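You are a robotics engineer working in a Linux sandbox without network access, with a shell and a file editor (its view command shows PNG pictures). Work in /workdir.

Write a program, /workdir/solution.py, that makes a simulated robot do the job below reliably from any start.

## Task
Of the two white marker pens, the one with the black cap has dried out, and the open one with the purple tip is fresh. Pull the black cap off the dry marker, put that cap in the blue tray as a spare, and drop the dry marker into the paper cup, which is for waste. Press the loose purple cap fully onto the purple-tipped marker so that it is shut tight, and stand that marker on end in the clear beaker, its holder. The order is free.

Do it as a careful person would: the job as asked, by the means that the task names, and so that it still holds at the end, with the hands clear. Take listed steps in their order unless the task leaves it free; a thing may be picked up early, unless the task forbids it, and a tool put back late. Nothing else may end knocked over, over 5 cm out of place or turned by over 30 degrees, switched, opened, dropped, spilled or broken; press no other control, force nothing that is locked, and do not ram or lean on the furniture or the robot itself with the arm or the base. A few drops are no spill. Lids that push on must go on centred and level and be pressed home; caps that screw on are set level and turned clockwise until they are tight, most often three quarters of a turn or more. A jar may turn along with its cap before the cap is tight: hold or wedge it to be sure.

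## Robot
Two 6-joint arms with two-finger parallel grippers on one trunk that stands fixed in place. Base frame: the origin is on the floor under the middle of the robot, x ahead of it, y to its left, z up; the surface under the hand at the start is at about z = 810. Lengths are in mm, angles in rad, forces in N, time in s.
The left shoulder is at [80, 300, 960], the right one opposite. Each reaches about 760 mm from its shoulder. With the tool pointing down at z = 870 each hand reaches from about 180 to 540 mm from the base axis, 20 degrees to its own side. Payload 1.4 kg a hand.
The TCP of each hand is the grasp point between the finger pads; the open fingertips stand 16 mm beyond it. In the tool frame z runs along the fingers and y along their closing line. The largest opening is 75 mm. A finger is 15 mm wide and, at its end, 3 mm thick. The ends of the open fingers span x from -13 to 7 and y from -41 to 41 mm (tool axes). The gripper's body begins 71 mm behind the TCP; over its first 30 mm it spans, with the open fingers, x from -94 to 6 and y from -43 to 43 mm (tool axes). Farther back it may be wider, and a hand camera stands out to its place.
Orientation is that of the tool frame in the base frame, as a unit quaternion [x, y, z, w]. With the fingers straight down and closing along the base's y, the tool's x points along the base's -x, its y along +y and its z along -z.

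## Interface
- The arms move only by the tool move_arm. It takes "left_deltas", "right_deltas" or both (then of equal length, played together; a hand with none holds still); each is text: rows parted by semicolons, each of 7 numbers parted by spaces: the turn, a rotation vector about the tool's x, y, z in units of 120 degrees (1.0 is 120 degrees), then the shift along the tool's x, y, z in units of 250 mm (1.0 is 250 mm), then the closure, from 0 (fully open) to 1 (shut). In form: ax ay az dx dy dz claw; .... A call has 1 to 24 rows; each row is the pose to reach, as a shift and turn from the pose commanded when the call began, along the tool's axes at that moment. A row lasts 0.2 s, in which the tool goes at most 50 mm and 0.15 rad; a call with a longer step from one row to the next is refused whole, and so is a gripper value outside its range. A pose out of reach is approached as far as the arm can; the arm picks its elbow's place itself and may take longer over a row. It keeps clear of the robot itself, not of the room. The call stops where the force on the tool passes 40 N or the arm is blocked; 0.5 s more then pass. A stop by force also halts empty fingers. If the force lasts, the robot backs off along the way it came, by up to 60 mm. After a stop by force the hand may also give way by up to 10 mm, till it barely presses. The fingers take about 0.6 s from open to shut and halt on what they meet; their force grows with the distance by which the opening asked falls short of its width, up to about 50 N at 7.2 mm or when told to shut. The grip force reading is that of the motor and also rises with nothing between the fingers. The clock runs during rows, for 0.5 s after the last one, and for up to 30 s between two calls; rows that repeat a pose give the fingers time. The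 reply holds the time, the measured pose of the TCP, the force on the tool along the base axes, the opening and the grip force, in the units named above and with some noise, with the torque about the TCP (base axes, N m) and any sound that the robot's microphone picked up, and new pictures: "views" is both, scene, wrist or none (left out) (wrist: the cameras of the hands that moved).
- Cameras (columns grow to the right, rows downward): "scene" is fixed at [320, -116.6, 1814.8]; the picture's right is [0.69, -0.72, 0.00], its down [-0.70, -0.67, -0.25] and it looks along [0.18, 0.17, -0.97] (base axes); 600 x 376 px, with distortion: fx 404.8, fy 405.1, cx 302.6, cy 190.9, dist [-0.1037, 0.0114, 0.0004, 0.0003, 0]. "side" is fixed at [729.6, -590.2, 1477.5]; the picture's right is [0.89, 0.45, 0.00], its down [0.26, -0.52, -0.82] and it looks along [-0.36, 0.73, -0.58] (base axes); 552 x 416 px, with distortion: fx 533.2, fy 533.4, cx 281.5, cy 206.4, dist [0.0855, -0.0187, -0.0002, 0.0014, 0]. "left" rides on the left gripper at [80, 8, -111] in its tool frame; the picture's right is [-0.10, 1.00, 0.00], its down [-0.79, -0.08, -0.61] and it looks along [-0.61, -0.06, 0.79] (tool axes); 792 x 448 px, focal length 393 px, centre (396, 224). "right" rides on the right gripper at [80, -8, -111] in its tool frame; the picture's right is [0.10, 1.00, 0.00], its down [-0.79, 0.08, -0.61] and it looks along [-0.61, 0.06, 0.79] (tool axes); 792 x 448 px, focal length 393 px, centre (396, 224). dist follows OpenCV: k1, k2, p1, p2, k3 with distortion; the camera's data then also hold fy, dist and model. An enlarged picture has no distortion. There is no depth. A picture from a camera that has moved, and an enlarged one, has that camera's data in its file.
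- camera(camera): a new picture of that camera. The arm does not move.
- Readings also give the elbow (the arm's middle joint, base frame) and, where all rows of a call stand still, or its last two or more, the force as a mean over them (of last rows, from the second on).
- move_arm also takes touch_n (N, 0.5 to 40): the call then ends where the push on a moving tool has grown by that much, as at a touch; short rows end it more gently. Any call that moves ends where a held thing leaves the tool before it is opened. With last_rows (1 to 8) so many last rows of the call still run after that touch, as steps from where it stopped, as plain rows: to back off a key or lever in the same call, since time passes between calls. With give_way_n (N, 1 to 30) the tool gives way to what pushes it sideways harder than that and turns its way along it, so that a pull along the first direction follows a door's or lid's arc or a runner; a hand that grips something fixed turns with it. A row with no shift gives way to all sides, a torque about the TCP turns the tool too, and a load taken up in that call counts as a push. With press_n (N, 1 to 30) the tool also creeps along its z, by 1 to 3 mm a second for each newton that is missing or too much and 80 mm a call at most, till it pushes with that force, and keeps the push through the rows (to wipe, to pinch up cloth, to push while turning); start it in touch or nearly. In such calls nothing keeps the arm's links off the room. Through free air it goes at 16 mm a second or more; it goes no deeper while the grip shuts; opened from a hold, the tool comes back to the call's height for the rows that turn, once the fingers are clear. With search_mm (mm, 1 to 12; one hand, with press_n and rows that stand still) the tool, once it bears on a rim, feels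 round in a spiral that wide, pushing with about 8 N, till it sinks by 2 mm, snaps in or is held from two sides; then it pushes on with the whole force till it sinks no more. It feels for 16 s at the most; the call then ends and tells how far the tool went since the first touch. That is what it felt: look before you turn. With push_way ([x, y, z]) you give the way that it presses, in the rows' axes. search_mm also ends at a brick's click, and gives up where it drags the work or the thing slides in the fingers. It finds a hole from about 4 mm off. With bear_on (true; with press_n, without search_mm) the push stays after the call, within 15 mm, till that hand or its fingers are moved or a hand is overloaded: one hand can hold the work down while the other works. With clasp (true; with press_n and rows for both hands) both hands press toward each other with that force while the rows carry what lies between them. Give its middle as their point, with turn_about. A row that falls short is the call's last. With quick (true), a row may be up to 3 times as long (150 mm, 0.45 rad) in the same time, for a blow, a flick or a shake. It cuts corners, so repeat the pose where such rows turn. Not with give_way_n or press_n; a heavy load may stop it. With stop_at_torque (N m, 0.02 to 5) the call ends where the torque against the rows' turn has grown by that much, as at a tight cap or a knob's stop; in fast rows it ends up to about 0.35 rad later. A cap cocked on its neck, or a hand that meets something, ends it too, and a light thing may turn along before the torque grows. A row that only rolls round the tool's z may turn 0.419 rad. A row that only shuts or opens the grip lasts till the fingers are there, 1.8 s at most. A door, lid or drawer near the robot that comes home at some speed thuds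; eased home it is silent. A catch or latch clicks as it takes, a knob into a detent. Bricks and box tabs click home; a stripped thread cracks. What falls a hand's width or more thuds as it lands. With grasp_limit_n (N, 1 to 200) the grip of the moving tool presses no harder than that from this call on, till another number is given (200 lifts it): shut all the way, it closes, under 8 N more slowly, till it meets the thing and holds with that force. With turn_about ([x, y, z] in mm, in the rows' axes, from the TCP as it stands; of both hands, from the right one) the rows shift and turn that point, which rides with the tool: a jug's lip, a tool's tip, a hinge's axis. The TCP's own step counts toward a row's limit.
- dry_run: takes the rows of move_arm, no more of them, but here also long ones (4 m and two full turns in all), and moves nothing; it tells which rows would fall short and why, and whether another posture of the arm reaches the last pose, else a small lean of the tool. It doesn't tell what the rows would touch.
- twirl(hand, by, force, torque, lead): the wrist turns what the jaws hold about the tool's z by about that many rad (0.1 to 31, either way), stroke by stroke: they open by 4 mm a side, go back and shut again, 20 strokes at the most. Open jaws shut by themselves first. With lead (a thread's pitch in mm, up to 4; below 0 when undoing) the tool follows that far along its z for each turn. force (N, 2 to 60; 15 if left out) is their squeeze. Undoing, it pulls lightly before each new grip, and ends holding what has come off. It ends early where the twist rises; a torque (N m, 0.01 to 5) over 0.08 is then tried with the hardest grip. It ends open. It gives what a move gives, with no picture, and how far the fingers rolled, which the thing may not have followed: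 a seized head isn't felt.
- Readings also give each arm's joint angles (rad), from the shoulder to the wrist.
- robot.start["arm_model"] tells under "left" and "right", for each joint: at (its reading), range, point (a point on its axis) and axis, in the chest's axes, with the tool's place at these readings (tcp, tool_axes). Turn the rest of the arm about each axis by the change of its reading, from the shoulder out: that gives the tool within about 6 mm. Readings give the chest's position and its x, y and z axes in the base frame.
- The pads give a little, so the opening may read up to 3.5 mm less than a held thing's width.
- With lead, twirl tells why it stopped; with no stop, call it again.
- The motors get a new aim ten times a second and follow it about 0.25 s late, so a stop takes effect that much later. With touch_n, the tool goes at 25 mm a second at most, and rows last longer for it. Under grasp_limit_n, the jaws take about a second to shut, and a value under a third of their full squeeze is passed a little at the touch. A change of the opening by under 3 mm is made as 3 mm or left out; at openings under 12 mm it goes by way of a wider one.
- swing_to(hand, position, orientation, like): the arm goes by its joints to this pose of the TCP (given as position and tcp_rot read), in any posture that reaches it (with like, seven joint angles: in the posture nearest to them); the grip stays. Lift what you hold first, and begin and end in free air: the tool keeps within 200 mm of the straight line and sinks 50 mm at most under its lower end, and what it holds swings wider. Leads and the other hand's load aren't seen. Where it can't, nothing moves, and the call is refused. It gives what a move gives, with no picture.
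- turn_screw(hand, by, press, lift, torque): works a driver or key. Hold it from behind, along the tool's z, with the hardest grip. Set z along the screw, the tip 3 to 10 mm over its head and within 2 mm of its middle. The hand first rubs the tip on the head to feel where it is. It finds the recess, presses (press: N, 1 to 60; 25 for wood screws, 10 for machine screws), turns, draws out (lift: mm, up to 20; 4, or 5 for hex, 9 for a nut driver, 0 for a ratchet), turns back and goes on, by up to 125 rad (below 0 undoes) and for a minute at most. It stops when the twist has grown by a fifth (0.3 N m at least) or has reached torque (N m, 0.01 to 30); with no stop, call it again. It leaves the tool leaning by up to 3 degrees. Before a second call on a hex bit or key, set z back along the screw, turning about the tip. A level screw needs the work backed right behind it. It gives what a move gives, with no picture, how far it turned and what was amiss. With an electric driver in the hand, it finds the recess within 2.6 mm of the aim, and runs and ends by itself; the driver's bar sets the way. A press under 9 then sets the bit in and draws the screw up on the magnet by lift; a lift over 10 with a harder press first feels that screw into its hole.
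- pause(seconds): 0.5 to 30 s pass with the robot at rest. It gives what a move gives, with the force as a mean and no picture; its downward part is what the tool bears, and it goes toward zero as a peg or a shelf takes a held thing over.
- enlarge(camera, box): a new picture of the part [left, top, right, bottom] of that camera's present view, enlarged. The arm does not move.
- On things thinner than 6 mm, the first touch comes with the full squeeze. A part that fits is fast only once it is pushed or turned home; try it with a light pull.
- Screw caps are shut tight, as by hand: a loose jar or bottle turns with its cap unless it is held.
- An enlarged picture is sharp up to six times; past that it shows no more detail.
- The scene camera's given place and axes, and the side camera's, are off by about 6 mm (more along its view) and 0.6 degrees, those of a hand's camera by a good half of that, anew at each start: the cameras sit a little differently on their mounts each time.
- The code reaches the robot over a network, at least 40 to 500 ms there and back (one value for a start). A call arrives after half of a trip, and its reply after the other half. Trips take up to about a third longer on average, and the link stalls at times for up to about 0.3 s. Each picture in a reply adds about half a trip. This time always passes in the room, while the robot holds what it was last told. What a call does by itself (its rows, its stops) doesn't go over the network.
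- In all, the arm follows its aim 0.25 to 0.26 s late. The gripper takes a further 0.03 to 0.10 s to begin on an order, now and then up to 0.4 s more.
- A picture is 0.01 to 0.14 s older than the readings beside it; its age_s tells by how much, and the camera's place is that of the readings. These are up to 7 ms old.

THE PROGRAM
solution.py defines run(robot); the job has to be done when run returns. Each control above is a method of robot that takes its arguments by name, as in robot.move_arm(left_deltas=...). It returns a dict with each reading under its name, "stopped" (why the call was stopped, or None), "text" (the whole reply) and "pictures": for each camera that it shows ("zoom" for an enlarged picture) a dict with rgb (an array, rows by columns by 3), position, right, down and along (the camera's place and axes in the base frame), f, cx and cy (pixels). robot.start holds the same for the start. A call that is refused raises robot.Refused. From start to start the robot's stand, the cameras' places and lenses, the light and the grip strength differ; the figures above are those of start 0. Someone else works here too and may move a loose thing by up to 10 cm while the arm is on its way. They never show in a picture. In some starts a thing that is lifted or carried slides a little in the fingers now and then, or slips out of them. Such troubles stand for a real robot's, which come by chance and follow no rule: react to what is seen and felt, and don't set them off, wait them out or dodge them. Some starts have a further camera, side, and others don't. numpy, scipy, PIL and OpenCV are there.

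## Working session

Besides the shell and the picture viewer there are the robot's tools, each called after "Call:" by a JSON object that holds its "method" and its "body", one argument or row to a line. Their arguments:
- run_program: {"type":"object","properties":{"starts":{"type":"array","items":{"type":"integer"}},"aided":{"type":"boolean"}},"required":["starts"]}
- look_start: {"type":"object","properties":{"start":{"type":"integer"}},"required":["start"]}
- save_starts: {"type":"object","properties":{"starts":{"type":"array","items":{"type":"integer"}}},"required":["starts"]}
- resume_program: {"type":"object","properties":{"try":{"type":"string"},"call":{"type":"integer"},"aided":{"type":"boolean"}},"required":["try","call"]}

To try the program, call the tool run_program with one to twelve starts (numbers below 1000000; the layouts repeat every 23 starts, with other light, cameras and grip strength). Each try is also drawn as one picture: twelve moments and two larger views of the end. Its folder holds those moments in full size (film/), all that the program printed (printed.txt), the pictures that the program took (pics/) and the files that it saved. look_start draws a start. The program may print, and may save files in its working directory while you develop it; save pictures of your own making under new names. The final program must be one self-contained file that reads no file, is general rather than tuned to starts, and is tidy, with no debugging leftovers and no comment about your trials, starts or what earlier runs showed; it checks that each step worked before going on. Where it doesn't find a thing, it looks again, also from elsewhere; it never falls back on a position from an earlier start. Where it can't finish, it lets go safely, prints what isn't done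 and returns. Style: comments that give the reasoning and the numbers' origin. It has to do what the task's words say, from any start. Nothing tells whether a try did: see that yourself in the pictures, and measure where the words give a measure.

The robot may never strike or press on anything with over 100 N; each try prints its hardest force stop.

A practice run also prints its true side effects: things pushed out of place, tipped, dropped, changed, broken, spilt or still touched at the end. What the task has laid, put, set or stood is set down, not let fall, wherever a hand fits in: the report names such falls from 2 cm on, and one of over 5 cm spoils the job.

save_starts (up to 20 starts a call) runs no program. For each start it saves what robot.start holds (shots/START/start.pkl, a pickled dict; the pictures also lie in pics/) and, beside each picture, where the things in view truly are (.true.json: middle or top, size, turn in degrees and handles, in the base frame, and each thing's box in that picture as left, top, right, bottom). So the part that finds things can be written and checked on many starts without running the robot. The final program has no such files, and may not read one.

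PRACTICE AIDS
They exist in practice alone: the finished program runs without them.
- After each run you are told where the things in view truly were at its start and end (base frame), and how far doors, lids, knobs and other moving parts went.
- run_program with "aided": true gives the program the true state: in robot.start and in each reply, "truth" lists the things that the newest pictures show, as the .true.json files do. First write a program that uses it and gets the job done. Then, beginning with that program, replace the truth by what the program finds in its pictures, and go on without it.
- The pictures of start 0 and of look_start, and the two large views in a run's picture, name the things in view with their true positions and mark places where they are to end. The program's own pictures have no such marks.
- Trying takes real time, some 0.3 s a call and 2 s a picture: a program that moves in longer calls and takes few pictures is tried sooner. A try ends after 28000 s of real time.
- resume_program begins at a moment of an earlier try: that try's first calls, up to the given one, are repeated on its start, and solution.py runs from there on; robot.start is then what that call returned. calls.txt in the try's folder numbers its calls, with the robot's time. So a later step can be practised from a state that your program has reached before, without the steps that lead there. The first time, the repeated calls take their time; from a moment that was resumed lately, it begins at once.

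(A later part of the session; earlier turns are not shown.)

```bash
cd /workdir && cat src/c_survey.py src/d_world.py src/i_lookout.py
```

```text
# ---------------------------------------------------------------- finding things from above

class Plan:
    """A picture redrawn as a map of one level plane; rows run along x, columns along y."""

    # All of the desk that the arms can reach.
    LOW, HIGH = (230.0, -620.0), (800.0, 700.0)

    def __init__(self, pic, height, cell=2.0, low=LOW, high=HIGH):
        self.low, self.cell, self.height = np.array(low), cell, height
        x, y = np.meshgrid(np.arange(low[0], high[0], cell), np.arange(low[1], high[1], cell), indexing='ij')
        self.places = np.stack([x, y, np.full_like(x, height)], -1)
        self.rgb = sample(pic['rgb'], project(pic, self.places))
        self.seen = in_picture(pic, self.places)
        self.maps = colour_maps(self.rgb)

    def mean_over(self, image, axis, along, across):
        """At each place, the image's mean over a rectangle given in mm along and across an axis."""
        steps = np.arange(-96, 96.1, self.cell)
        x, y = np.meshgrid(steps, steps, indexing='ij')
        a, b = x * axis[0] + y * axis[1], y * axis[0] - x * axis[1]
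        kernel = (np.clip(np.minimum(a - along[0], along[1] - a) / self.cell + 0.5, 0, 1)
                  * np.clip(np.minimum(b - across[0], across[1] - b) / self.cell + 0.5, 0, 1))
        return cv2.filter2D(image, -1, (kernel / kernel.sum()).astype(np.float32))

    def peaks(self, score, least, spacing, count):
        """Indices of the highest scores, at least spacing apart."""
        score = np.where(self.seen, score, -np.inf)
        found = []
        while len(found) < count and score.max() > least:
            k = np.unravel_index(score.argmax(), score.shape)
            found.append(k)
            score[np.linalg.norm(self.places - self.places[k], axis=-1) < spacing] = -np.inf
        return found


def marker_candidates(pic, world):
    """Likely shoulders of lying markers by colour: a bar brighter than both flanks with a coloured end."""
    plan = Plan(pic, DESK + RADIUS)
    plan.seen &= world.covers(plan.places)
    white, purple = plan.maps['white'], plan.maps['purple']
    angles = np.arange(0, 2 * np.pi, deg(7.5))
    scores = {'purple': [], 'black': []}
    for angle in angles:
        axis = heading(angle)
        bar = np.inf
        for half in ((-86, -46), (-44, -4)):
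            flanks = [plan.mean_over(white, axis, half, side) for side in ((-19, -12), (12, 19))]
            bar = np.minimum(bar, plan.mean_over(white, axis, half, (-5, 5)) - np.maximum(*flanks))
        neck = ((2, 15), (-4, 4))
        beside = np.minimum(*[plan.mean_over(white, axis, (2, 15), side) for side in ((-21, -14), (14, 21))])
        tint = plan.mean_over(purple, axis, *neck)
        dark = beside - plan.mean_over(white, axis, *neck) - 3 * tint
        for colour, end in (('purple', tint / 0.25), ('black', dark / 0.9)):
            scores[colour].append(np.sqrt(np.clip(bar / 0.2 + 0.15, 0, 1.5) * np.clip(end, 0, 1.2)))
    found = {}
    for colour, stack in scores.items():
        stack = np.array(stack)
        found[colour] = [Rod(plan.places[k], heading(angles[stack[:, k[0], k[1]].argmax()]))
                         for k in plan.peaks(stack.max(0), 0.3, 25, 6)]
    return found


def spot_candidates(pic, colour, world):
    """Middles of small purple or black patches that could be a loose cap, the likeliest first."""
    plan = Plan(pic, DESK + 15)
    if colour == 'purple':
        strength = plan.maps['purple'] / 0.3
    else:
        # Darker than the surroundings by what is left when dark things up to 36 mm wide are closed over.
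        bright = np.log(plan.rgb.max(-1) + 30)
        strength = (cv2.morphologyEx(bright, cv2.MORPH_CLOSE, disc(9)) - bright) / 0.9 - 4 * plan.maps['purple']
    labels, count = ndimage.label((strength > 0.55) & plan.seen & world.covers(plan.places))
    spots = []
    for k, box in enumerate(ndimage.find_objects(labels), 1):
        mask = labels[box] == k
        places = plan.places[box][mask]
        area = mask.sum() * plan.cell ** 2
        # A cap covers from 250 mm2 (end on) to 800 mm2 (side on), more when it touches a marker's tip.
        if 150 < area < 1500 and np.ptp(places, axis=0).max() < 85:
            spots.append((strength[box][mask].mean() * min(area, 400), places.mean(0)))
    return [place for _, place in sorted(spots, key=lambda spot: -spot[0])]


def disc(radius):
    return cv2.getStructuringElement(cv2.MORPH_ELLIPSE, (2 * radius + 1, 2 * radius + 1))


def ring_score(plan, radius):
    """At each place, the share of a circle round it on which there is an edge that runs along it."""
    smooth = cv2.GaussianBlur(plan.maps['white'], (0, 0), 0.7)
    gx, gy = (cv2.Scharr(smooth, -1, *order) / 32 / plan.cell for order in ((0, 1), (1, 0)))
    weight = 1 / (gx * gx + gy * gy + 0.006 ** 2)          # faint edges count as much as strong ones
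    steps = np.arange(-64, 64.1, plan.cell)
    x, y = np.meshgrid(steps, steps, indexing='ij')
    r = np.hypot(x, y) + 1e-6
    band = np.exp(-0.5 * ((r - radius) / 2.2) ** 2)
    band /= band.sum()
    # Doubled angles make the two flanks of a thin line agree and cancel out texture.
    return (cv2.filter2D((gx * gx - gy * gy) * weight, -1, (band * (x * x - y * y) / r ** 2).astype(np.float32))
            + cv2.filter2D(2 * gx * gy * weight, -1, (band * 2 * x * y / r ** 2).astype(np.float32)))


def vessel_candidates(pic, radius, height):
    plan = Plan(pic, DESK + height)
    return [plan.places[k] for k in plan.peaks(ring_score(plan, radius - 1), 0.2, 30, 5)]


def fit_rim(pic, guess, radius):
    """Middle of the ring nearest to guess, how clear it is, and how much warmer in hue it is inside than outside."""
    plan = Plan(pic, guess[2], 1.0, guess[:2] - 85, guess[:2] + 85)
    score = np.where(np.linalg.norm(plan.places - guess, axis=-1) < 14, ring_score(plan, radius - 1), -1)
    k = np.unravel_index(score.argmax(), score.shape)
    r = np.linalg.norm(plan.places - plan.places[k], axis=-1)
    warmth = np.log((plan.rgb[..., 0] + 10) / (plan.rgb[..., 2] + 10))
    return plan.places[k], score[k], np.median(warmth[r < radius - 8]) - np.median(warmth[(r > radius + 12) & (r < radius + 25)])


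def is_blue(rgb):
    r, g, b = np.moveaxis(rgb, -1, 0)
    return (b - r > 0.45 * b) & (b - g > 0.22 * b) & (b > 25)


def find_tray(pic):
    """The largest strongly blue patch; its footprint is what looks blue at both the rim's and the desk's height."""
    blue = True
    for height in (DESK + 5, DESK + TRAY_HEIGHT):
        plan = Plan(pic, height, 3.0)
        blue = blue & is_blue(plan.rgb) & plan.seen
    labels, _ = ndimage.label(cv2.morphologyEx(blue.astype(np.uint8), cv2.MORPH_OPEN, disc(2)))
    sizes = np.bincount(labels.ravel(), minlength=2)[1:] * plan.cell ** 2
    if sizes.max() < 4000:                        # about a tenth of the tray
        return None
    places = plan.places[labels == sizes.argmax() + 1][:, :2].astype(np.float32)
    centre, size, turn = cv2.minAreaRect(places)
    axes = np.array([heading(deg(turn)), heading(deg(turn + 90))])
    return Tray(np.array([*centre, plan.height]), axes, np.array(size) / 2 + 3)


# ---------------------------------------------------------------- what stands on the desk

class Vessel(namedtuple('Vessel', 'centre radius foot')):
    """An upright round container: the middle and radius of its rim, and the radius of its foot."""

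    def distance(self, points, hollow=False):
        over = points[:, 2] - self.centre[2]
        wall = np.interp(points[:, 2], [DESK, self.centre[2]], [self.foot, self.radius])
        aside = np.linalg.norm(points[:, :2] - self.centre[:2], axis=1)
        aside = np.maximum(aside - self.radius - 1, wall - 3 - aside if hollow else 0)
        return np.hypot(np.maximum(aside, 0), np.maximum(over, 0))

    def contains(self, point):
        return bool(np.linalg.norm((point - self.centre)[:2]) < self.radius)

    def marks(self):
        return self.centre + self.radius * np.array([heading(angle) for angle in np.arange(12) * np.pi / 6])

    def shifted(self, shift):
        return self._replace(centre=self.centre + shift)


class Tray(namedtuple('Tray', 'centre axes half')):
    """An open box: the middle of its rim, the directions of its sides (rows) and their half lengths."""

    @property
    def whole(self):
        """Whether it has its full size, rather than being cut by a picture's edge or by an arm."""
        return bool((np.abs(np.sort(2 * self.half) - TRAY_SIDES) < 25).all())

    def distance(self, points, hollow=False):
        beyond = np.abs((points - self.centre) @ self.axes.T) - self.half
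        aside = np.linalg.norm(np.maximum(beyond, 0), axis=1)
        if hollow:
            aside = np.maximum(aside, -beyond.max(1) - 6)
        return np.hypot(aside, np.maximum(points[:, 2] - self.centre[2], 0))

    def contains(self, point):
        return bool((np.abs(self.axes @ (point - self.centre)) < self.half).all())

    def marks(self):
        return self.centre + np.array(list(itertools.product((-1, 0, 1), repeat=2))) * self.half @ self.axes

    def shifted(self, shift):
        return self._replace(centre=self.centre + shift)


class Item(namedtuple('Item', 'rod colour barrel capped')):
    """A marker (barrel is true), with or without its cap, or a loose cap."""

    @property
    def name(self):
        return self.colour + (' marker' if self.barrel else ' cap')

    @property
    def span(self):
        return (-BARREL if self.barrel else 0.0), (CAP if self.capped else NIB)

    @property
    def shape(self):
        return marker_shape(self.colour, self.capped) if self.barrel else cap_shape(self.colour)

    @property
    def centre(self):
        return self.rod.at(sum(self.span) / 2)

    @property
    def standing(self):
        return abs(self.rod.axis[2]) > 0.7

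    @property
    def by_cap(self):
        """Of a held thing: whether the fingers are on its cap."""
        return self.capped and self.rod.point @ self.rod.axis < 0

    @property
    def width(self):
        """Of a held thing: its size between the pads."""
        return CAP if abs(self.rod.axis[1]) > 0.7 else 2 * RADIUS

    def balls(self):
        """Centres and radii of balls that fill the thing."""
        start, stop = self.span[0] + RADIUS, self.span[1] - RADIUS
        centres = self.rod.at(np.linspace(start, stop, int((stop - start) / 9) + 2))
        return centres, np.full(len(centres), RADIUS)

    def distance(self, points, hollow=False):
        s = np.clip((points - self.rod.point) @ self.rod.axis, self.span[0] + 6, self.span[1] - 6)
        return np.linalg.norm(points - self.rod.at(s), axis=1) - RADIUS

    def marks(self):
        return self.balls()[0]

    def lowest(self):
        return self.rod.at(np.array(self.span))[:, 2].min() - RADIUS * math.hypot(*self.rod.axis[:2])

    def placed(self, rod):
        return self._replace(rod=rod)

    def shifted(self, shift):
        return self.placed(self.rod.shifted(shift))


class World:
    """What is known to stand on the desk, by name."""

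    def __init__(self):
        self.things = {}
        self.bounds = None                        # least and greatest x and y at which things have been seen

    def extend(self):
        for thing in self.things.values():
            marks = thing.marks()[:, :2] if self.bounds is None else np.vstack([thing.marks()[:, :2], self.bounds])
            self.bounds = np.array([marks.min(0), marks.max(0)])

    def covers(self, points):
        """Which points lie about where the job's things are, and so on the desk rather than on other gear."""
        if self.bounds is None:
            return np.ones(points.shape[:-1], bool)
        return ((points[..., :2] > self.bounds[0] - [160, 80]) & (points[..., :2] < self.bounds[1] + [60, 80])).all(-1)

    def surroundings(self, points):
        """Distances to what is not part of the job.

        The beam that carries the arms reaches about 150 mm ahead and up to z = 900, with a mast in its
        middle. The desk is only known to be free where the job's things are: behind them rises the
        console, and to either side stands other gear, up to 110 mm high.
        """
        x, y, z = points.T
        gaps = [np.hypot(np.maximum(x - 150, 0), np.maximum(z - 900, 0)), np.hypot(x, y) - 50]
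        if self.bounds is not None:
            (front, right), (back, left) = self.bounds
            beyond = np.maximum([front + 15 - x, np.minimum(y - right, left - y) + 15, z - DESK - 110], 0)
            gaps += [back + 45 - x, np.linalg.norm(beyond, axis=0)]
        return gaps

    def clearance(self, balls, skip=(), hollow=None, desk=True):
        centres, radii = balls
        gaps = self.surroundings(centres) + [centres[:, 2] - DESK] * desk
        gaps += [thing.distance(centres, name == hollow) for name, thing in self.things.items() if name not in skip]
        return float((np.min(gaps, 0) - radii).min())


def joined(*sets):
    return np.vstack([centres for centres, _ in sets]), np.concatenate([radii for _, radii in sets])


def separation(one, other):
    """Least distance between two sets of balls."""
    return float((cdist(one[0], other[0]) - one[1][:, None] - other[1]).min())


# ---------------------------------------------------------------- keeping the world up to date

class Lookout:
    """Finds the things on the desk: a rough search in a whole picture, then a fit in an enlarged one."""

    def __init__(self, body):
        self.body, self.world = body, body.world
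        self.first = None                         # the first overhead picture that showed the dry marker, and that marker
        self.bare = {}                            # by vessel: the edges within its rim when it was first seen, empty
        self.glimpse = None                       # as much of the tray as the latest search for it has shown

    def hidden(self, points, camera='scene', balls=None):
        """Which points lie outside a camera's picture, or behind the arms and what they hold."""
        data, balls = self.body.camera_data(camera), balls or joined(*map(self.body.solid, self.body.arms))
        return hidden_by(points, data['position'], balls, 12) | ~in_picture(data, points)

    def survey(self, names, camera='scene'):
        """Look for the named things. What is hidden keeps its place; what is not found is forgotten."""
        pic = self.body.picture(camera)
        markers = functools.cache(lambda: marker_candidates(pic, self.world))
        for name in names:
            old = self.world.things.get(name)
            colour, _, kind = name.rpartition(' ')
            if old is not None and (camera != 'scene' or self.hidden(old.marks()).mean() > (0.35 if kind in VESSELS else 0.1)):
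                continue
            if kind == 'tray':
                self.glimpse = find_tray(pic)
                found = [self.glimpse] if self.glimpse and self.glimpse.whole else []
            elif kind == 'marker':
                found = self.markers(camera, colour, markers, old)
            elif kind == 'cap':
                found = self.caps(camera, colour, pic, old)
            else:
                found = self.vessels(camera, name, pic, old)
            self.world.things.pop(name, None)
            thing = next(filter(None, found), None)
            if thing and not self.within_home(name, thing, pic['position']):
                self.world.things[name] = thing
                if name in VESSELS and name not in self.bare and camera == 'scene':
                    self.bare[name] = self.edges_within(thing)
            if all(home in self.world.things for home in HOMES.values()):     # they bound the search for the small things
                self.world.extend()
        self.world.extend()
        if self.first is None and camera == 'scene' and 'black marker' in self.world.things:
            self.first = pic, self.world.things['black marker']

    def within_home(self, name, item, eye):
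        """Whether a thing that seems to lie on the desk is in its container, or shows through its opening."""
        home = self.world.things.get(HOMES.get(name))
        if home is None:
            return False
        at_rim = item.centre + (eye - item.centre) * (home.centre[2] - item.centre[2]) / (eye[2] - item.centre[2])
        return home.contains(item.centre) or home.contains(at_rim)

    def edges_within(self, vessel):
        """The area of clear edges within a vessel's rim, in mm2; a marker that stands in it adds 250 or more."""
        centre = vessel.centre
        plan = Plan(self.body.enlarged('scene', centre, 170), centre[2], 1.0, centre[:2] - 50, centre[:2] + 50)
        inside = np.linalg.norm(plan.places - centre, axis=-1) < vessel.radius - 6
        return int((ndimage.gaussian_gradient_magnitude(plan.maps['white'], 1.0)[inside] > 0.04).sum())

    def occupied(self, name, camera):
        """Whether a camera shows something new in a container."""
        home = self.world.things.get(name)
        if home is None:
            return False
        if name == 'tray':
            return any(map(home.contains, self.spots(camera, 'black', self.body.picture(camera))))
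        return camera == 'scene' and not self.hidden(home.marks()).any() and self.edges_within(home) > self.bare.get(name, 0) + 130

    def spots(self, camera, colour, pic):
        """The patches in a picture that could be a loose cap, without those on the robot or on the furniture."""
        return [spot for spot in spot_candidates(pic, colour, self.world) if not self.hidden(spot[None], camera)[0]
                and not (camera == 'scene' and colour == 'black' and self.always_dark(pic, spot))]

    def always_dark(self, pic, spot):
        """Whether a spot in an overhead picture was dark from the start, as knobs, sockets and handles are."""
        if self.first is None or self.first[1].distance(spot[None])[0] < 20:
            return False
        then, now = (sample(colour_maps(p['rgb'])['white'], project(pic, spot[None]))[0] for p in (self.first[0], pic))
        return then - now < 0.3

    def vessel_at(self, camera, name, guess):
        height, radius, foot = VESSELS[name]
        if not in_picture(self.body.camera_data(camera), guess):
            return None
        centre, clarity, warmth = fit_rim(self.body.enlarged(camera, guess, 170), guess, radius)
        # The paper cup is cream inside, while the desk shows through the beaker.
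        if clarity > 0.3 and (warmth > 0.06) == (name == 'cup'):
            return Vessel(centre, radius, foot)
        return None

    def vessels(self, camera, name, pic, old):
        if old is not None:
            yield self.vessel_at(camera, name, old.centre)
        for guess in vessel_candidates(pic, VESSELS[name][1], VESSELS[name][0]):
            yield self.vessel_at(camera, name, guess)

    def tray_unmoved(self, camera):
        """Whether a line just inside the tray's rim is still blue wherever a camera sees it."""
        tray, pic = self.world.things['tray'], self.body.picture(camera)
        steps = np.linspace(-1, 1, 9)
        line = np.array([(a, b) for a in steps for b in steps if max(abs(a), abs(b)) == 1])
        points = tray.centre + line * (tray.half - 22) @ tray.axes
        points = points[~self.hidden(points, camera)]
        return len(points) == 0 or (~is_blue(sample(pic['rgb'], project(pic, points)))).sum() < 4

    def best_fit(self, camera, items, reach):
        """Of several things that may lie at one place, the one that fits best, if it fits well."""
        if not in_picture(self.body.camera_data(camera), items[0].centre):
            return None
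        view = self.body.close_up(camera, items[0].centre, np.ptp(items[0].span) + 2 * reach + 30)
        fits = [(fit_rod(view, item.shape, item.rod, Doubt(reach, UP, 0.3, 0.005, 0.0 if item.standing else 0.14),
                         self.body.blockers()), item) for item in items]
        fit, item = max(fits, key=lambda pair: pair[0].quality)
        if fit.quality < CLEAR + 0.1:             # a search tries many places, so it has to be stricter
            return None
        return item.placed(right_way_round(view, fit.rod) if item.name == 'purple cap' and not item.standing else fit.rod)

    def markers(self, camera, colour, candidates, old):
        for rod in [old.rod] if old is not None else []:
            yield self.best_fit(camera, [Item(rod, colour, True, capped) for capped in (True, False)], 12)
        for rod in candidates()[colour]:
            yield self.best_fit(camera, [Item(rod, colour, True, capped) for capped in (True, False)], 12)

    def caps(self, camera, colour, pic, old):
        if old is not None:
            yield self.best_fit(camera, [old], 8)
        marker = self.world.things.get(colour + ' marker')
        for spot in self.spots(camera, colour, pic)[:12]:
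            if marker is not None and marker.distance(spot[None])[0] < 2:
                continue
            middle = np.r_[spot[:2], DESK + RADIUS]
            rods = [Rod(np.r_[spot[:2], DESK], UP)] + [Rod(middle - CAP / 2 * heading(a), heading(a)) for a in np.arange(12) * np.pi / 12]
            yield self.best_fit(camera, [Item(rod, colour, False, True) for rod in rods], 10)

    def sight(self, arm, item):
        """The thing as the hand's camera shows it from close by."""
        view = self.body.close_up(arm.name, item.centre, np.ptp(item.span) + 70)
        fit = fit_rod(view, item.shape, item.rod, Doubt(24, UP, 5, 0.06, 0.11), arm.balls(arm.pose))
        if fit.quality < 0.45:
            raise Setback(f'the {item.name} is no longer where it was')
        # The thing rests on the desk; a height or a tilt in the fit is the hand's own error.
        middle, axis = fit.rod.at(sum(item.span) / 2), item.rod.axis if item.standing else flat(fit.rod.axis)
        return item.placed(Rod(np.r_[middle[:2], item.centre[2]] - sum(item.span) / 2 * axis, axis))

    def carries(self, arm, shape):
        """Whether the overhead camera or the hand's own shows a part of this shape on what the hand holds."""
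        rod = arm.carried().rod
        centre = rod.at((shape[0].start + shape[-1].stop) / 2)
        return any(fit_rod(self.body.close_up(camera, centre, 150), shape, rod, Doubt(20, None, 3, 0.03, 0.16),
                           self.body.blockers()).quality > CLEAR
                   for camera in ('scene', arm.name) if in_picture(self.body.camera_data(camera), centre))
```

```bash
cd /workdir && sed -n 1,290p src/j_job.py
```

```text
# ---------------------------------------------------------------- the steps

class Hands:
    """The steps that the job is made of. Each checks its result and raises a Setback if that is wanting."""

    BY_CAP, BY_BARREL = [24], [-68, -55, -42]     # places along a marker's axis

    def __init__(self, robot):
        self.world = World()
        self.body = Body(robot, self.world)
        self.lookout = Lookout(self.body)
        self.middle = None                        # a place on the desk that both arms reach
        self.ready = set()                        # names of the things that only have to be taken home

    # ---- getting out of the way

    def rise(self, arm):
        """Go straight up, over the tallest thing if the wrist allows it."""
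        for height in np.arange(975, arm.command[2, 3] + 10, -20):
            T = shifted(arm.command, (height - arm.command[2, 3]) * UP)
            if arm.chain.margin(T) > 0.03 and separation(self.body.solid(arm, T), self.body.solid(self.body.other(arm))) > 20:
                return self.body.glide({arm: T})
        return None

    def park(self, arm):
        """Swing an arm out to its side, where it hides nothing on the desk from above."""
        out = heading(arm.side * deg(60))
        goal = pose(leaning(-out, deg(10)), np.r_[(arm.chain.foot + 240 * out)[:2], 975])
        if apart(arm.pose, goal)[0] > 40:
            self.body.travel(arm, goal, tolerance=40)

    def park_free_arms(self):
        for arm in self.body.arms:
            if not arm.held:
                self.park(arm)

    def stand_by(self, arm, needed):
        """Leave the needed space to the other arm. What is held stays low and well over the desk, in case it slips out."""
        if not arm.held:
            return self.park(arm)
        if separation(self.body.solid(arm), needed) > 70:
            return None
        options = []
        for x, y, z, turn, lean in itertools.product((-25, 15, 55), (150, 200, 250, 300, 350), (890, 925, 960),
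                                                     (-1, -0.5, 0, 0.5, 1), (10, 30, 50)):
            place = np.array([self.middle[0] + x, arm.side * y, z])
            T = pose(leaning(rot(turn * UP) @ (arm.chain.foot - place), deg(lean)), place)
            if arm.chain.margin(T) > 0.15:
                balls = self.body.solid(arm, T)
                room = self.world.clearance(balls)
                if room > 25:
                    options.append((min(room, separation(balls, needed) - 30, 40) + (x - z) / 6 - 8 * apart(arm.pose, T)[1], T))
        if not options:
            raise Setback(f'no place for the {arm.name} arm to wait')
        return self.body.travel(arm, max(options, key=lambda option: option[0])[1], tolerance=8)

    def back_off(self, arm, distance, directions):
        """Go straight by the one of the directions that leaves most room."""
        def merit(direction):
            T = shifted(arm.command, distance * direction)
            return min(arm.chain.margin(T), 0.06) * 1000 + min(self.world.clearance(arm.balls(T)), 25)

        self.body.shift(arm, distance * max(map(unit, directions), key=merit), step=15)

    def let_go(self, arm, directions):
        self.body.release(arm)
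        self.back_off(arm, 55, directions)

    # ---- single things

    def grasps_for(self, item, arm):
        """The grasps that suit what is to be done with a thing next, best first."""
        if item.name in self.ready:               # a marker by either end, so that the other reaches into the vessel
            return plan_grasps(self.body, item, [arm], [-76, 28 if item.capped else -20])
        if item.capped:
            return plan_grasps(self.body, item, [arm], self.BY_CAP, fit_to_meet)
        return plan_grasps(self.body, item, [arm], self.BY_BARREL, fit_to_meet, ignore=['purple cap'])     # taken before it

    def pick(self, item, grasp):
        body, arm = self.body, grasp.arm
        above = shifted(grasp.pose(item), HOVER * UP)
        self.stand_by(body.other(arm), joined(arm.balls(above), arm.balls(grasp.pose(item))))
        arm.opening = grasp.opening
        body.travel(arm, above)
        self.lookout.survey(VESSELS)
        if not all(name in self.world.things for name in VESSELS) or grasp.room(self.world, item) < 3:
            raise Setback(f'something has been moved near the {item.name}')
        try:
            for height in (25, 0):
                item = self.lookout.sight(arm, item)
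                goal = grasp.pose(item)
                body.reach({arm: shifted(goal, (height or 8 * (not item.standing)) * UP)}, tolerance=2)
            if not item.standing:
                body.lower(arm, 15)
                if arm.pose[2, 3] > goal[2, 3] + 9:
                    raise Setback(f'the fingers landed on the {item.name}')
            body.seize(arm, grasp.held(item))
        except Setback:
            body.misses[grasp[:4]] += 1
            raise
        finally:
            self.world.things.pop(item.name)
            body.shift(arm, (above[2, 3] + 10 - arm.command[2, 3]) * UP, step=15)
        body.check_grips()

    def lay_down(self, arm, goal, height):
        """Lower the hand from over goal until the thing or a finger touches, and let go."""
        self.body.reach({arm: shifted(goal, 12 * UP)}, tolerance=4)
        self.body.lower(arm, 22)
        self.body.check_grips()
        self.body.release(arm)
        self.body.shift(arm, height * UP, step=15)

    def put_aside(self, arm):
        """Lay what a hand holds on a free part of the desk that both arms reach."""
        places = [self.middle + [x, y, 0] for y in (0, 40, -40, 80, -80, 130, -130) for x in (0, 40)]
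        goals = plan_laying(self.body, arm, arm.held, places, DESK)
        other = self.body.other(arm)
        if not goals:
            if not (arm.held.barrel and arm.held.by_cap) or other.held:
                raise Setback(f'no place to lay the {arm.held.name}')
            self.take_barrel(arm, 1)              # held end on, it can't be laid flat
            return self.hand_over(arm, other)

        def laid(T):
            item = arm.carried(T)
            axis = UP if item.standing else flat(item.rod.axis)
            return item.placed(Rod(np.r_[item.rod.point[:2], DESK + RADIUS * (not item.standing)], axis))

        # It should come to lie so that either hand has a few ways to take it again.
        goal = max(goals, key=lambda T: sum(len(self.grasps_for(laid(T), taker)[:4]) for taker in self.body.arms))
        item = laid(goal)
        self.stand_by(other, arm.balls(goal))
        self.body.travel(arm, shifted(goal, HOVER * UP))
        self.lay_down(arm, goal, HOVER + 10)
        self.world.things[item.name] = item
        return self.park(arm)

    def plan_delivery(self, arm, held):
        """The poses by which a hand brings a thing into its home, from over it to down in it, or None."""
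        home = HOMES[held.name]
        if home != 'tray':
            return plan_insertion(self.body, arm, held, home)
        tray = self.world.things[home]
        towards = flat(arm.chain.foot - tray.centre)
        goals = plan_laying(self.body, arm, held, [tray.centre + d * towards for d in (0, 20, 40)], DESK + FLOORS[home], home)
        return [shifted(goals[0], 95 * UP), goals[0]] if goals else None

    def watch(self, arm, T, needed):
        """Post the other hand so that it sees from the side what this one will hold at T; tells whether that worked."""
        body, other, item = self.body, self.body.other(arm), arm.carried(T)
        skyward = np.linspace(item.centre, body.overhead['position'], 20), np.zeros(20)       # the sight from above stays free
        marks = np.vstack([item.marks() + 30 * side * np.cross(item.rod.axis, T[:3, 1]) for side in (-1, 1)])
        vantage = plan_vantage(body, other, marks, [T[:3, 1], -T[:3, 1]], 330, joined(needed, body.solid(arm), skyward))
        if vantage is not None:
            body.travel(other, vantage, tolerance=20)
        return vantage is not None

    def locate_held(self, arm):
        """See from the side, with the other hand's camera, whether a marker has slid or turned between the pads."""
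        item = arm.carried()
        view = self.body.close_up(self.body.other(arm).name, item.centre, 200)
        fit = fit_rod(view, item.shape, item.rod, Doubt(28, arm.pose[:3, 1], 6, 0.02, 0.4), self.body.blockers())
        seen = item.placed(fit.rod.moved(inverse(arm.pose)))
        # Up to about 12 mm are put down to what is left of the two arms' errors.
        if fit.quality > CLEAR and np.linalg.norm(far_end(seen).point - far_end(arm.held).point) > 12:
            arm.held = seen

    def confirm(self, arm, name):
        """Make sure that a vessel still stands where it did, drawing the hand aside if that hides it."""
        vessel = self.world.things[name]
        if self.lookout.hidden(vessel.marks()).mean() > 0.25:
            for T in (shifted(arm.pose, d * heading(a)) for d in (50, 90, 130, 170) for a in np.arange(8) * np.pi / 4):
                if (arm.chain.margin(T) > 0.1 and self.lookout.hidden(vessel.marks(), balls=self.body.solid(arm, T)).mean() < 0.2
                        and self.world.clearance(self.body.solid(arm, T)) > 20):
                    self.body.travel(arm, T, tolerance=20)
                    break
        seen = self.lookout.vessel_at('scene', name, vessel.centre)
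        if seen is None:
            del self.world.things[name]
            raise Setback(f'the {name} is no longer where it was')
        self.world.things[name] = seen

    def deliver(self, arm, path):
        """Bring what a hand holds into its home, and let go of it there."""
        body, home = self.body, HOMES[arm.held.name]
        other, needed = body.other(arm), joined(body.solid(arm, path[0]), body.solid(arm, path[-1]))
        watched = arm.held.barrel and not other.held and self.watch(arm, path[0], needed)
        if not watched:
            self.stand_by(other, needed)
        body.travel(arm, path[0])
        if home == 'tray':
            if not all(map(self.lookout.tray_unmoved, ('scene', arm.name))):
                del self.world.things[home]
                raise Setback('the tray is no longer where it was')
            return self.lay_down(arm, path[-1], 100)
        if watched:
            self.locate_held(arm)
        self.confirm(arm, home)
        path = plan_insertion(body, arm, arm.held, home, path[0])
        if path is None:
            raise Setback(f'no way into the {home}')
        body.travel(arm, path[0])
        for first in range(1, len(path), 4):
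            part = path[first:first + 4]
            body.play({arm: [body.corrected(arm, between(A, B, t)) for A, B in zip(path[first - 1:], part) for t in (0.5, 1)]})
            body.settle({arm: part[-1]}, 4)
        body.lower(arm, 35 if home == 'beaker' else 6)
        body.check_grips()
        back = -arm.pose[:3, 2]
        return self.let_go(arm, [UP + back, UP, back])

    # ---- marker and cap together

    def hand_over(self, giver, keeper):
        """Leave a capped marker that both hands hold to one of them."""
        keeper.held = keeper.held._replace(barrel=True, capped=True)
        self.let_go(giver, [-giver.pose[:3, 2]])

    def untangle(self, coupling):
        """After a setback between the two hands: part them, and find out what each has got."""
        pen, cap = coupling.pen, coupling.cap
        if pen.held and cap.held:
            if not coupling.part():
                self.hand_over(pen, cap)
            return
        for arm in (pen, cap):
            if not arm.held:
                self.let_go(arm, [-arm.pose[:3, 2]])
        for arm, shape in ((pen, lambda colour: cap_shape(colour)), (cap, lambda colour: marker_shape(colour, True)[:1])):
            if arm.held and self.lookout.carries(arm, shape(arm.held.colour)):
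                arm.held = arm.held._replace(barrel=True, capped=True)

    def bring_together(self, pen_arm, cap_arm):
        """Hold an open marker and its cap on one line, some way apart."""
        poses = plan_meeting(self.body, pen_arm, pen_arm.held, cap_arm, cap_arm.held, self.middle, 1)
        if poses is None:
            self.put_aside(pen_arm)
            raise Setback('the hands have no place to meet')
        start = shifted(poses[pen_arm], -55 * cap_arm.carried(poses[cap_arm]).rod.axis)
        self.stand_by(cap_arm, self.body.solid(pen_arm, start))
        self.body.travel(pen_arm, start)
        self.body.travel(cap_arm, poses[cap_arm])
        return Coupling(self.body, pen_arm, cap_arm)

    def take_barrel(self, cap_arm, sense):
        """With the free hand, take the barrel of a marker that hangs by its cap."""
        body, pen_arm = self.body, self.body.other(cap_arm)
        whole = cap_arm.held
        cap = whole._replace(barrel=False)
        for slant in np.radians([60, 45, 75, 30]):
            axis = np.array([math.sin(slant), 0, math.cos(slant)])
            pen = whole._replace(rod=Rod([-3, 0, 2] + (BARREL - 18) * axis, axis), capped=False)
            if slant == deg(30) or self.plan_delivery(pen_arm, pen):
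                poses = plan_meeting(body, pen_arm, pen, cap_arm, cap, self.middle, sense)
                if poses:
                    break
        else:
            raise Setback('the hands have no place to meet')
        self.park(pen_arm)
        body.travel(cap_arm, poses[cap_arm])
        line, closing = cap_arm.carried().rod, poses[pen_arm][:3, 1]
        pen_arm.opening = 50
        body.travel(pen_arm, hand_for(pen.rod, line.shifted(-50 * line.axis), closing))
        barrel = [Part('white', -BARREL, -10, RADIUS, (-1,), ())]
        try:
            for distance in (25, 0):
                view = body.close_up(pen_arm.name, line.at(-55), 150)
                fit = fit_rod(view, barrel, line, Doubt(20, None, 6, 0.03, 0.11), body.blockers())
                if fit.quality < CLEAR:
                    raise Setback(f'the barrel of the {whole.name} is not where it should be')
                line = fit.rod
                body.reach({pen_arm: hand_for(pen.rod, line.shifted(-distance * line.axis), closing)}, tolerance=2)
            body.check_grips()
            body.seize(pen_arm, pen)
        except Setback:
            self.let_go(pen_arm, [-line.axis])
            raise
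        cap_arm.held = cap
        return Coupling(body, pen_arm, cap_arm)

    def shut(self, coupling, joined_already):
        """Put the cap on, press it home, and leave the marker to a hand that can take it to the beaker."""
        try:
            if joined_already:
                coupling.pen.believe(coupling.line)
            else:
                coupling.measure()
```

```bash
cd /workdir && sed -n 290,570p src/j_job.py
```

```text
                coupling.measure()
                if not any(coupling.enter(turn) for turn in np.arange(4) * 2.4):
                    raise Setback('the neck did not go into the cap')
            force = coupling.press()
            snapped = 'snap' in self.body.heard
            if not (snapped or force >= 25) or not coupling.holds():
                raise Setback('the purple cap did not go home')
            coupling.press(min(force, 25))        # in case the trial pull has eased it
        except Setback:
            self.untangle(coupling)
            raise
        self.ready.add('purple marker')
        whole = coupling.pen.held._replace(capped=True)
        if self.plan_delivery(coupling.cap, whole.placed(coupling.cap.held.rod)):
            self.hand_over(coupling.pen, coupling.cap)
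        else:
            self.hand_over(coupling.cap, coupling.pen)

    def uncap(self, coupling):
        pen = coupling.pen.held
        coupling.pen.believe(coupling.line)       # the two arms' readings disagree by some mm
        try:
            if not coupling.pull():
                raise Setback('the black cap did not come off')
        except Setback:
            self.untangle(coupling)
            raise
        coupling.pen.held = pen


# ---------------------------------------------------------------- what to do next

class Job(Hands):
    """Looks, takes the step that is due, and looks again, so that a setback only costs a round."""

    ROUNDS = 40                                   # nine are needed when all goes well
    PATIENCE = 8                                  # setbacks in a row after which the job is given up

    def __init__(self, robot):
        super().__init__(robot)
        self.done = set()                         # names of the things that have been seen in their homes
        self.lost = set()                         # of those that a whole search has not found
        self.streak = 0                           # setbacks since the last step that worked

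    def holder(self, name):
        return next((arm for arm in self.body.arms if arm.held and arm.held.name == name), None)

    def known(self, name):
        return self.holder(name).held if self.holder(name) else self.world.things.get(name)

    def wanted(self):
        """The things that should be found on the desk."""
        names = ['cup', 'beaker', 'tray', 'black marker', 'purple marker']
        for colour in ('black', 'purple'):
            marker = self.known(colour + ' marker')
            if marker and not marker.capped or colour + ' cap' in self.ready:
                names.append(colour + ' cap')
        return [name for name in names if name not in self.done and not self.holder(name)]

    def missing(self):
        return {name for name in self.wanted() if name not in self.world.things}

    def survey(self, camera='scene'):
        # Whether a loose cap is to be looked for depends on how its marker is found.
        for caps in (False, True):
            names = [name for name in self.wanted() if name.endswith('cap') == caps]
            if names:
                self.lookout.survey(names, camera)
        self.done |= {name for name in self.missing() if name in self.ready and self.lookout.occupied(HOMES[name], camera)}

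    def survey_past(self, arms):
        """Survey from above with these arms out of the way."""
        for arm in arms:
            if not arm.held and arm.pose[0, 3] > 250:
                self.attempt(self.rise, arm)
            self.attempt(self.stand_by, arm, self.body.solid(arm))
        self.survey()

    def peer(self, place):
        """Survey a patch of the desk, a little larger than the tray, with the camera of a free hand."""
        body, patch = self.body, np.array(list(itertools.product((-100, 0, 100), (-140, 0, 140), (DESK, DESK + TRAY_HEIGHT))))
        arm = min((arm for arm in body.arms if not arm.held), key=lambda arm: np.linalg.norm(arm.chain.foot - place))
        for _ in range(3):
            vantage = plan_vantage(body, arm, patch + [*place[:2], 0], [-UP], 480, body.solid(body.other(arm)))
            if vantage is None:
                break
            body.travel(arm, vantage, tolerance=20)
            self.survey(arm.name)
            if 'tray' in self.world.things or self.lookout.glimpse is None:
                break
            place = self.lookout.glimpse.centre   # a part of the tray shows, so the rest is near
        self.park(arm)

    def searches(self):
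        """Ever wider searches, each as an action and its argument."""
        free, loaded = ([arm for arm in self.body.arms if bool(arm.held) == busy] for busy in (False, True))
        yield self.survey_past, free
        if free and 'black cap' in self.missing() and 'tray' in self.world.things:    # which may be outside the overhead picture
            yield self.peer, self.world.things['tray'].centre
        if loaded:
            yield self.survey_past, loaded
        if 'side' in self.body.cameras and self.missing() != {'tray'}:                # too flat a view to outline a box
            yield self.survey, 'side'
        # Patches all over the arms' reach; the outer ones first if the overhead picture leaves them out.
        places = [np.array([x, y, DESK]) for y in (140, -140, 420, -420) for x in (540, 380)]
        for place in sorted(places * bool(free), key=lambda place: bool(in_picture(self.body.overhead, place, 40))):
            yield self.peer, place

    def look(self):
        """Bring the world up to date, and search for what is missing."""
        if self.missing() <= self.lost:
            self.survey()
        for action, argument in self.searches():
            if self.missing() <= self.lost:
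                break
            self.attempt(action, argument)
        self.lost = self.missing()
        items = [thing.centre[0] for thing in self.world.things.values() if isinstance(thing, Item)]
        if items and self.middle is None:
            self.middle = np.array([np.mean(items) - 10, 10, DESK])

    def calibrate(self):
        self.lost = {'tray'}                      # it is no landmark, so a search for it can wait
        self.look()
        calibration = Calibration(self.body)
        for arm in self.body.arms:
            self.attempt(calibration.examine, arm)
            self.park(arm)
        # All places are now measured anew, and are good to about 10 mm.
        self.world.things, self.world.bounds, self.middle, self.lost, self.body.room = {}, None, None, set(), 20.0

    def by_distance(self, name):
        return sorted(self.body.arms, key=lambda arm: np.linalg.norm(arm.chain.foot - self.world.things[name].centre))

    def relocate(self, item):
        """Move a thing that cannot be taken in a useful way to where it can."""
        grasps = plan_grasps(self.body, item, self.body.arms, self.BY_BARREL + [-80, -28, -12] + self.BY_CAP * item.capped, least=3)
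        if not grasps:
            raise Setback(f'no way to take the {item.name}')
        self.pick(item, grasps[0])
        self.put_aside(grasps[0].arm)

    def take_home(self, name):
        """A thing that is ready: into its home with it."""
        arm = self.holder(name)
        if arm:
            path = self.plan_delivery(arm, arm.held)
            if path is None:
                return self.put_aside(arm)        # for the other arm, or for a better grasp
            self.deliver(arm, path)
            return self.park_free_arms()
        item = self.world.things[name]
        for arm in self.by_distance(HOMES[name]):
            for grasp in self.grasps_for(item, arm):
                if self.plan_delivery(arm, grasp.held(item)):
                    return self.pick(item, grasp)
        return self.relocate(item)

    def by_its_cap(self, name):
        """The hand that holds a capped marker by its cap; if there is none yet, takes a step towards that."""
        arm = self.holder(name)
        if arm and fit_to_meet(arm.held):
            return arm
        if arm:
            return self.put_aside(arm)
        item = self.world.things[name]
        for arm in self.by_distance('tray' if item.colour == 'black' else 'beaker'):
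            for grasp in self.grasps_for(item, arm):
                return self.pick(item, grasp)
        return self.relocate(item)

    def cap_fresh_marker(self):
        """Get the cap into one hand and the marker into the other, then join them."""
        things, stuck = self.world.things, []
        for arm in self.body.arms:
            if arm.held and not fit_to_meet(arm.held):
                return self.put_aside(arm)
        if self.holder('purple cap') and self.holder('purple marker'):
            return self.shut(self.bring_together(self.holder('purple marker'), self.holder('purple cap')), False)
        for cap_arm in self.by_distance('beaker'):
            roles = {'purple cap': cap_arm, 'purple marker': self.body.other(cap_arm)}
            if all(self.holder(name) in (None, arm) for name, arm in roles.items()):
                plans = {name: self.grasps_for(things[name], arm) for name, arm in roles.items() if not self.holder(name)}
                if all(plans.values()):
                    name = next(iter(plans))
                    return self.pick(things[name], plans[name][0])
                stuck += [name for name in plans if not plans[name]]
        for arm in self.body.arms:
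            if arm.held:
                return self.put_aside(arm)
        return self.relocate(things[stuck[self.body.random.integers(len(stuck))]])

    def secure_fresh_cap(self):
        """A cap that is on its marker, but is not known to be home, is pressed home."""
        arm = self.by_its_cap('purple marker')
        if arm:
            self.shut(self.take_barrel(arm, 1), True)

    def uncap_dry_marker(self):
        arm = self.by_its_cap('black marker')
        if arm:
            self.uncap(self.take_barrel(arm, -1))

    def choices(self):
        """The steps that could be taken now, the most obvious first."""
        things, fresh, dry = self.world.things, self.known('purple marker'), self.known('black marker')
        if fresh and not fresh.capped:
            self.ready.discard('purple marker')
        if dry and not dry.capped or self.holder('black cap'):
            self.ready |= {'black marker', 'black cap'}
        held = [arm.held for arm in self.body.arms if arm.held]
        for item in held or [thing for thing in things.values() if isinstance(thing, Item)]:
            if item.name in self.ready and HOMES[item.name] in things:
                yield functools.partial(self.take_home, item.name)
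        colours = {item.colour for item in held} or {'purple', 'black'}
        if fresh and 'purple' in colours and 'beaker' in things and 'purple marker' not in self.ready:
            if fresh.capped:
                yield self.secure_fresh_cap
            elif self.known('purple cap'):
                yield self.cap_fresh_marker
        if dry and dry.capped and 'black' in colours and 'cup' in things and 'tray' in things:
            yield self.uncap_dry_marker
        for item in held:
            yield functools.partial(self.put_aside, self.holder(item.name))

    def recover(self):
        """After a setback: forget what has slipped out, and get clear of whatever a hand may touch."""
        for arm in self.body.arms:
            if arm.held and arm.gap < 11:
                arm.held = None
            if apart(arm.pose, arm.command)[0] > 15:
                self.body.resync(arm)
            if self.world.clearance(self.body.solid(arm)) < 10:
                self.rise(arm)

    def attempt(self, action, *arguments):
        try:
            action(*arguments)
        except Setback as setback:
            print('Setback:', setback)
            return False
        return True

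    def advance(self):
        self.look()
        if self.done == set(HOMES):               # see that it all still holds, now that the hands are clear
            self.done.clear()
            self.look()
        choices = list(self.choices())
        if choices:                               # a step that has failed twice in a row gives way to the next
            choices[self.streak // 2 % len(choices)]()
        elif self.done != set(HOMES):
            self.lost.clear()
            self.streak += 2                      # whole searches are not worth as many repeats
            raise Setback('not found: ' + ', '.join(self.missing()))

    def work(self):
        for arm in self.body.arms:
            self.attempt(self.rise, arm)
            self.attempt(self.park, arm)
        self.attempt(self.calibrate)
        for _ in range(self.ROUNDS):
            if self.done == set(HOMES) or self.streak >= self.PATIENCE:
                break
            self.streak = 0 if self.attempt(self.advance) else self.streak + 1
            if self.streak:
                self.attempt(self.recover)
        for arm in self.body.arms:
            if arm.held and not self.attempt(self.put_aside, arm):
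                self.attempt(self.body.lower, arm, 200)
                self.attempt(self.let_go, arm, [UP])
            self.attempt(self.park, arm)
        for name, home in HOMES.items():
            print(f'The {name} is in the {home}.' if name in self.done else f'NOT DONE: the {name} is not seen in the {home}.')


def run(robot):
    Job(robot).work()
```

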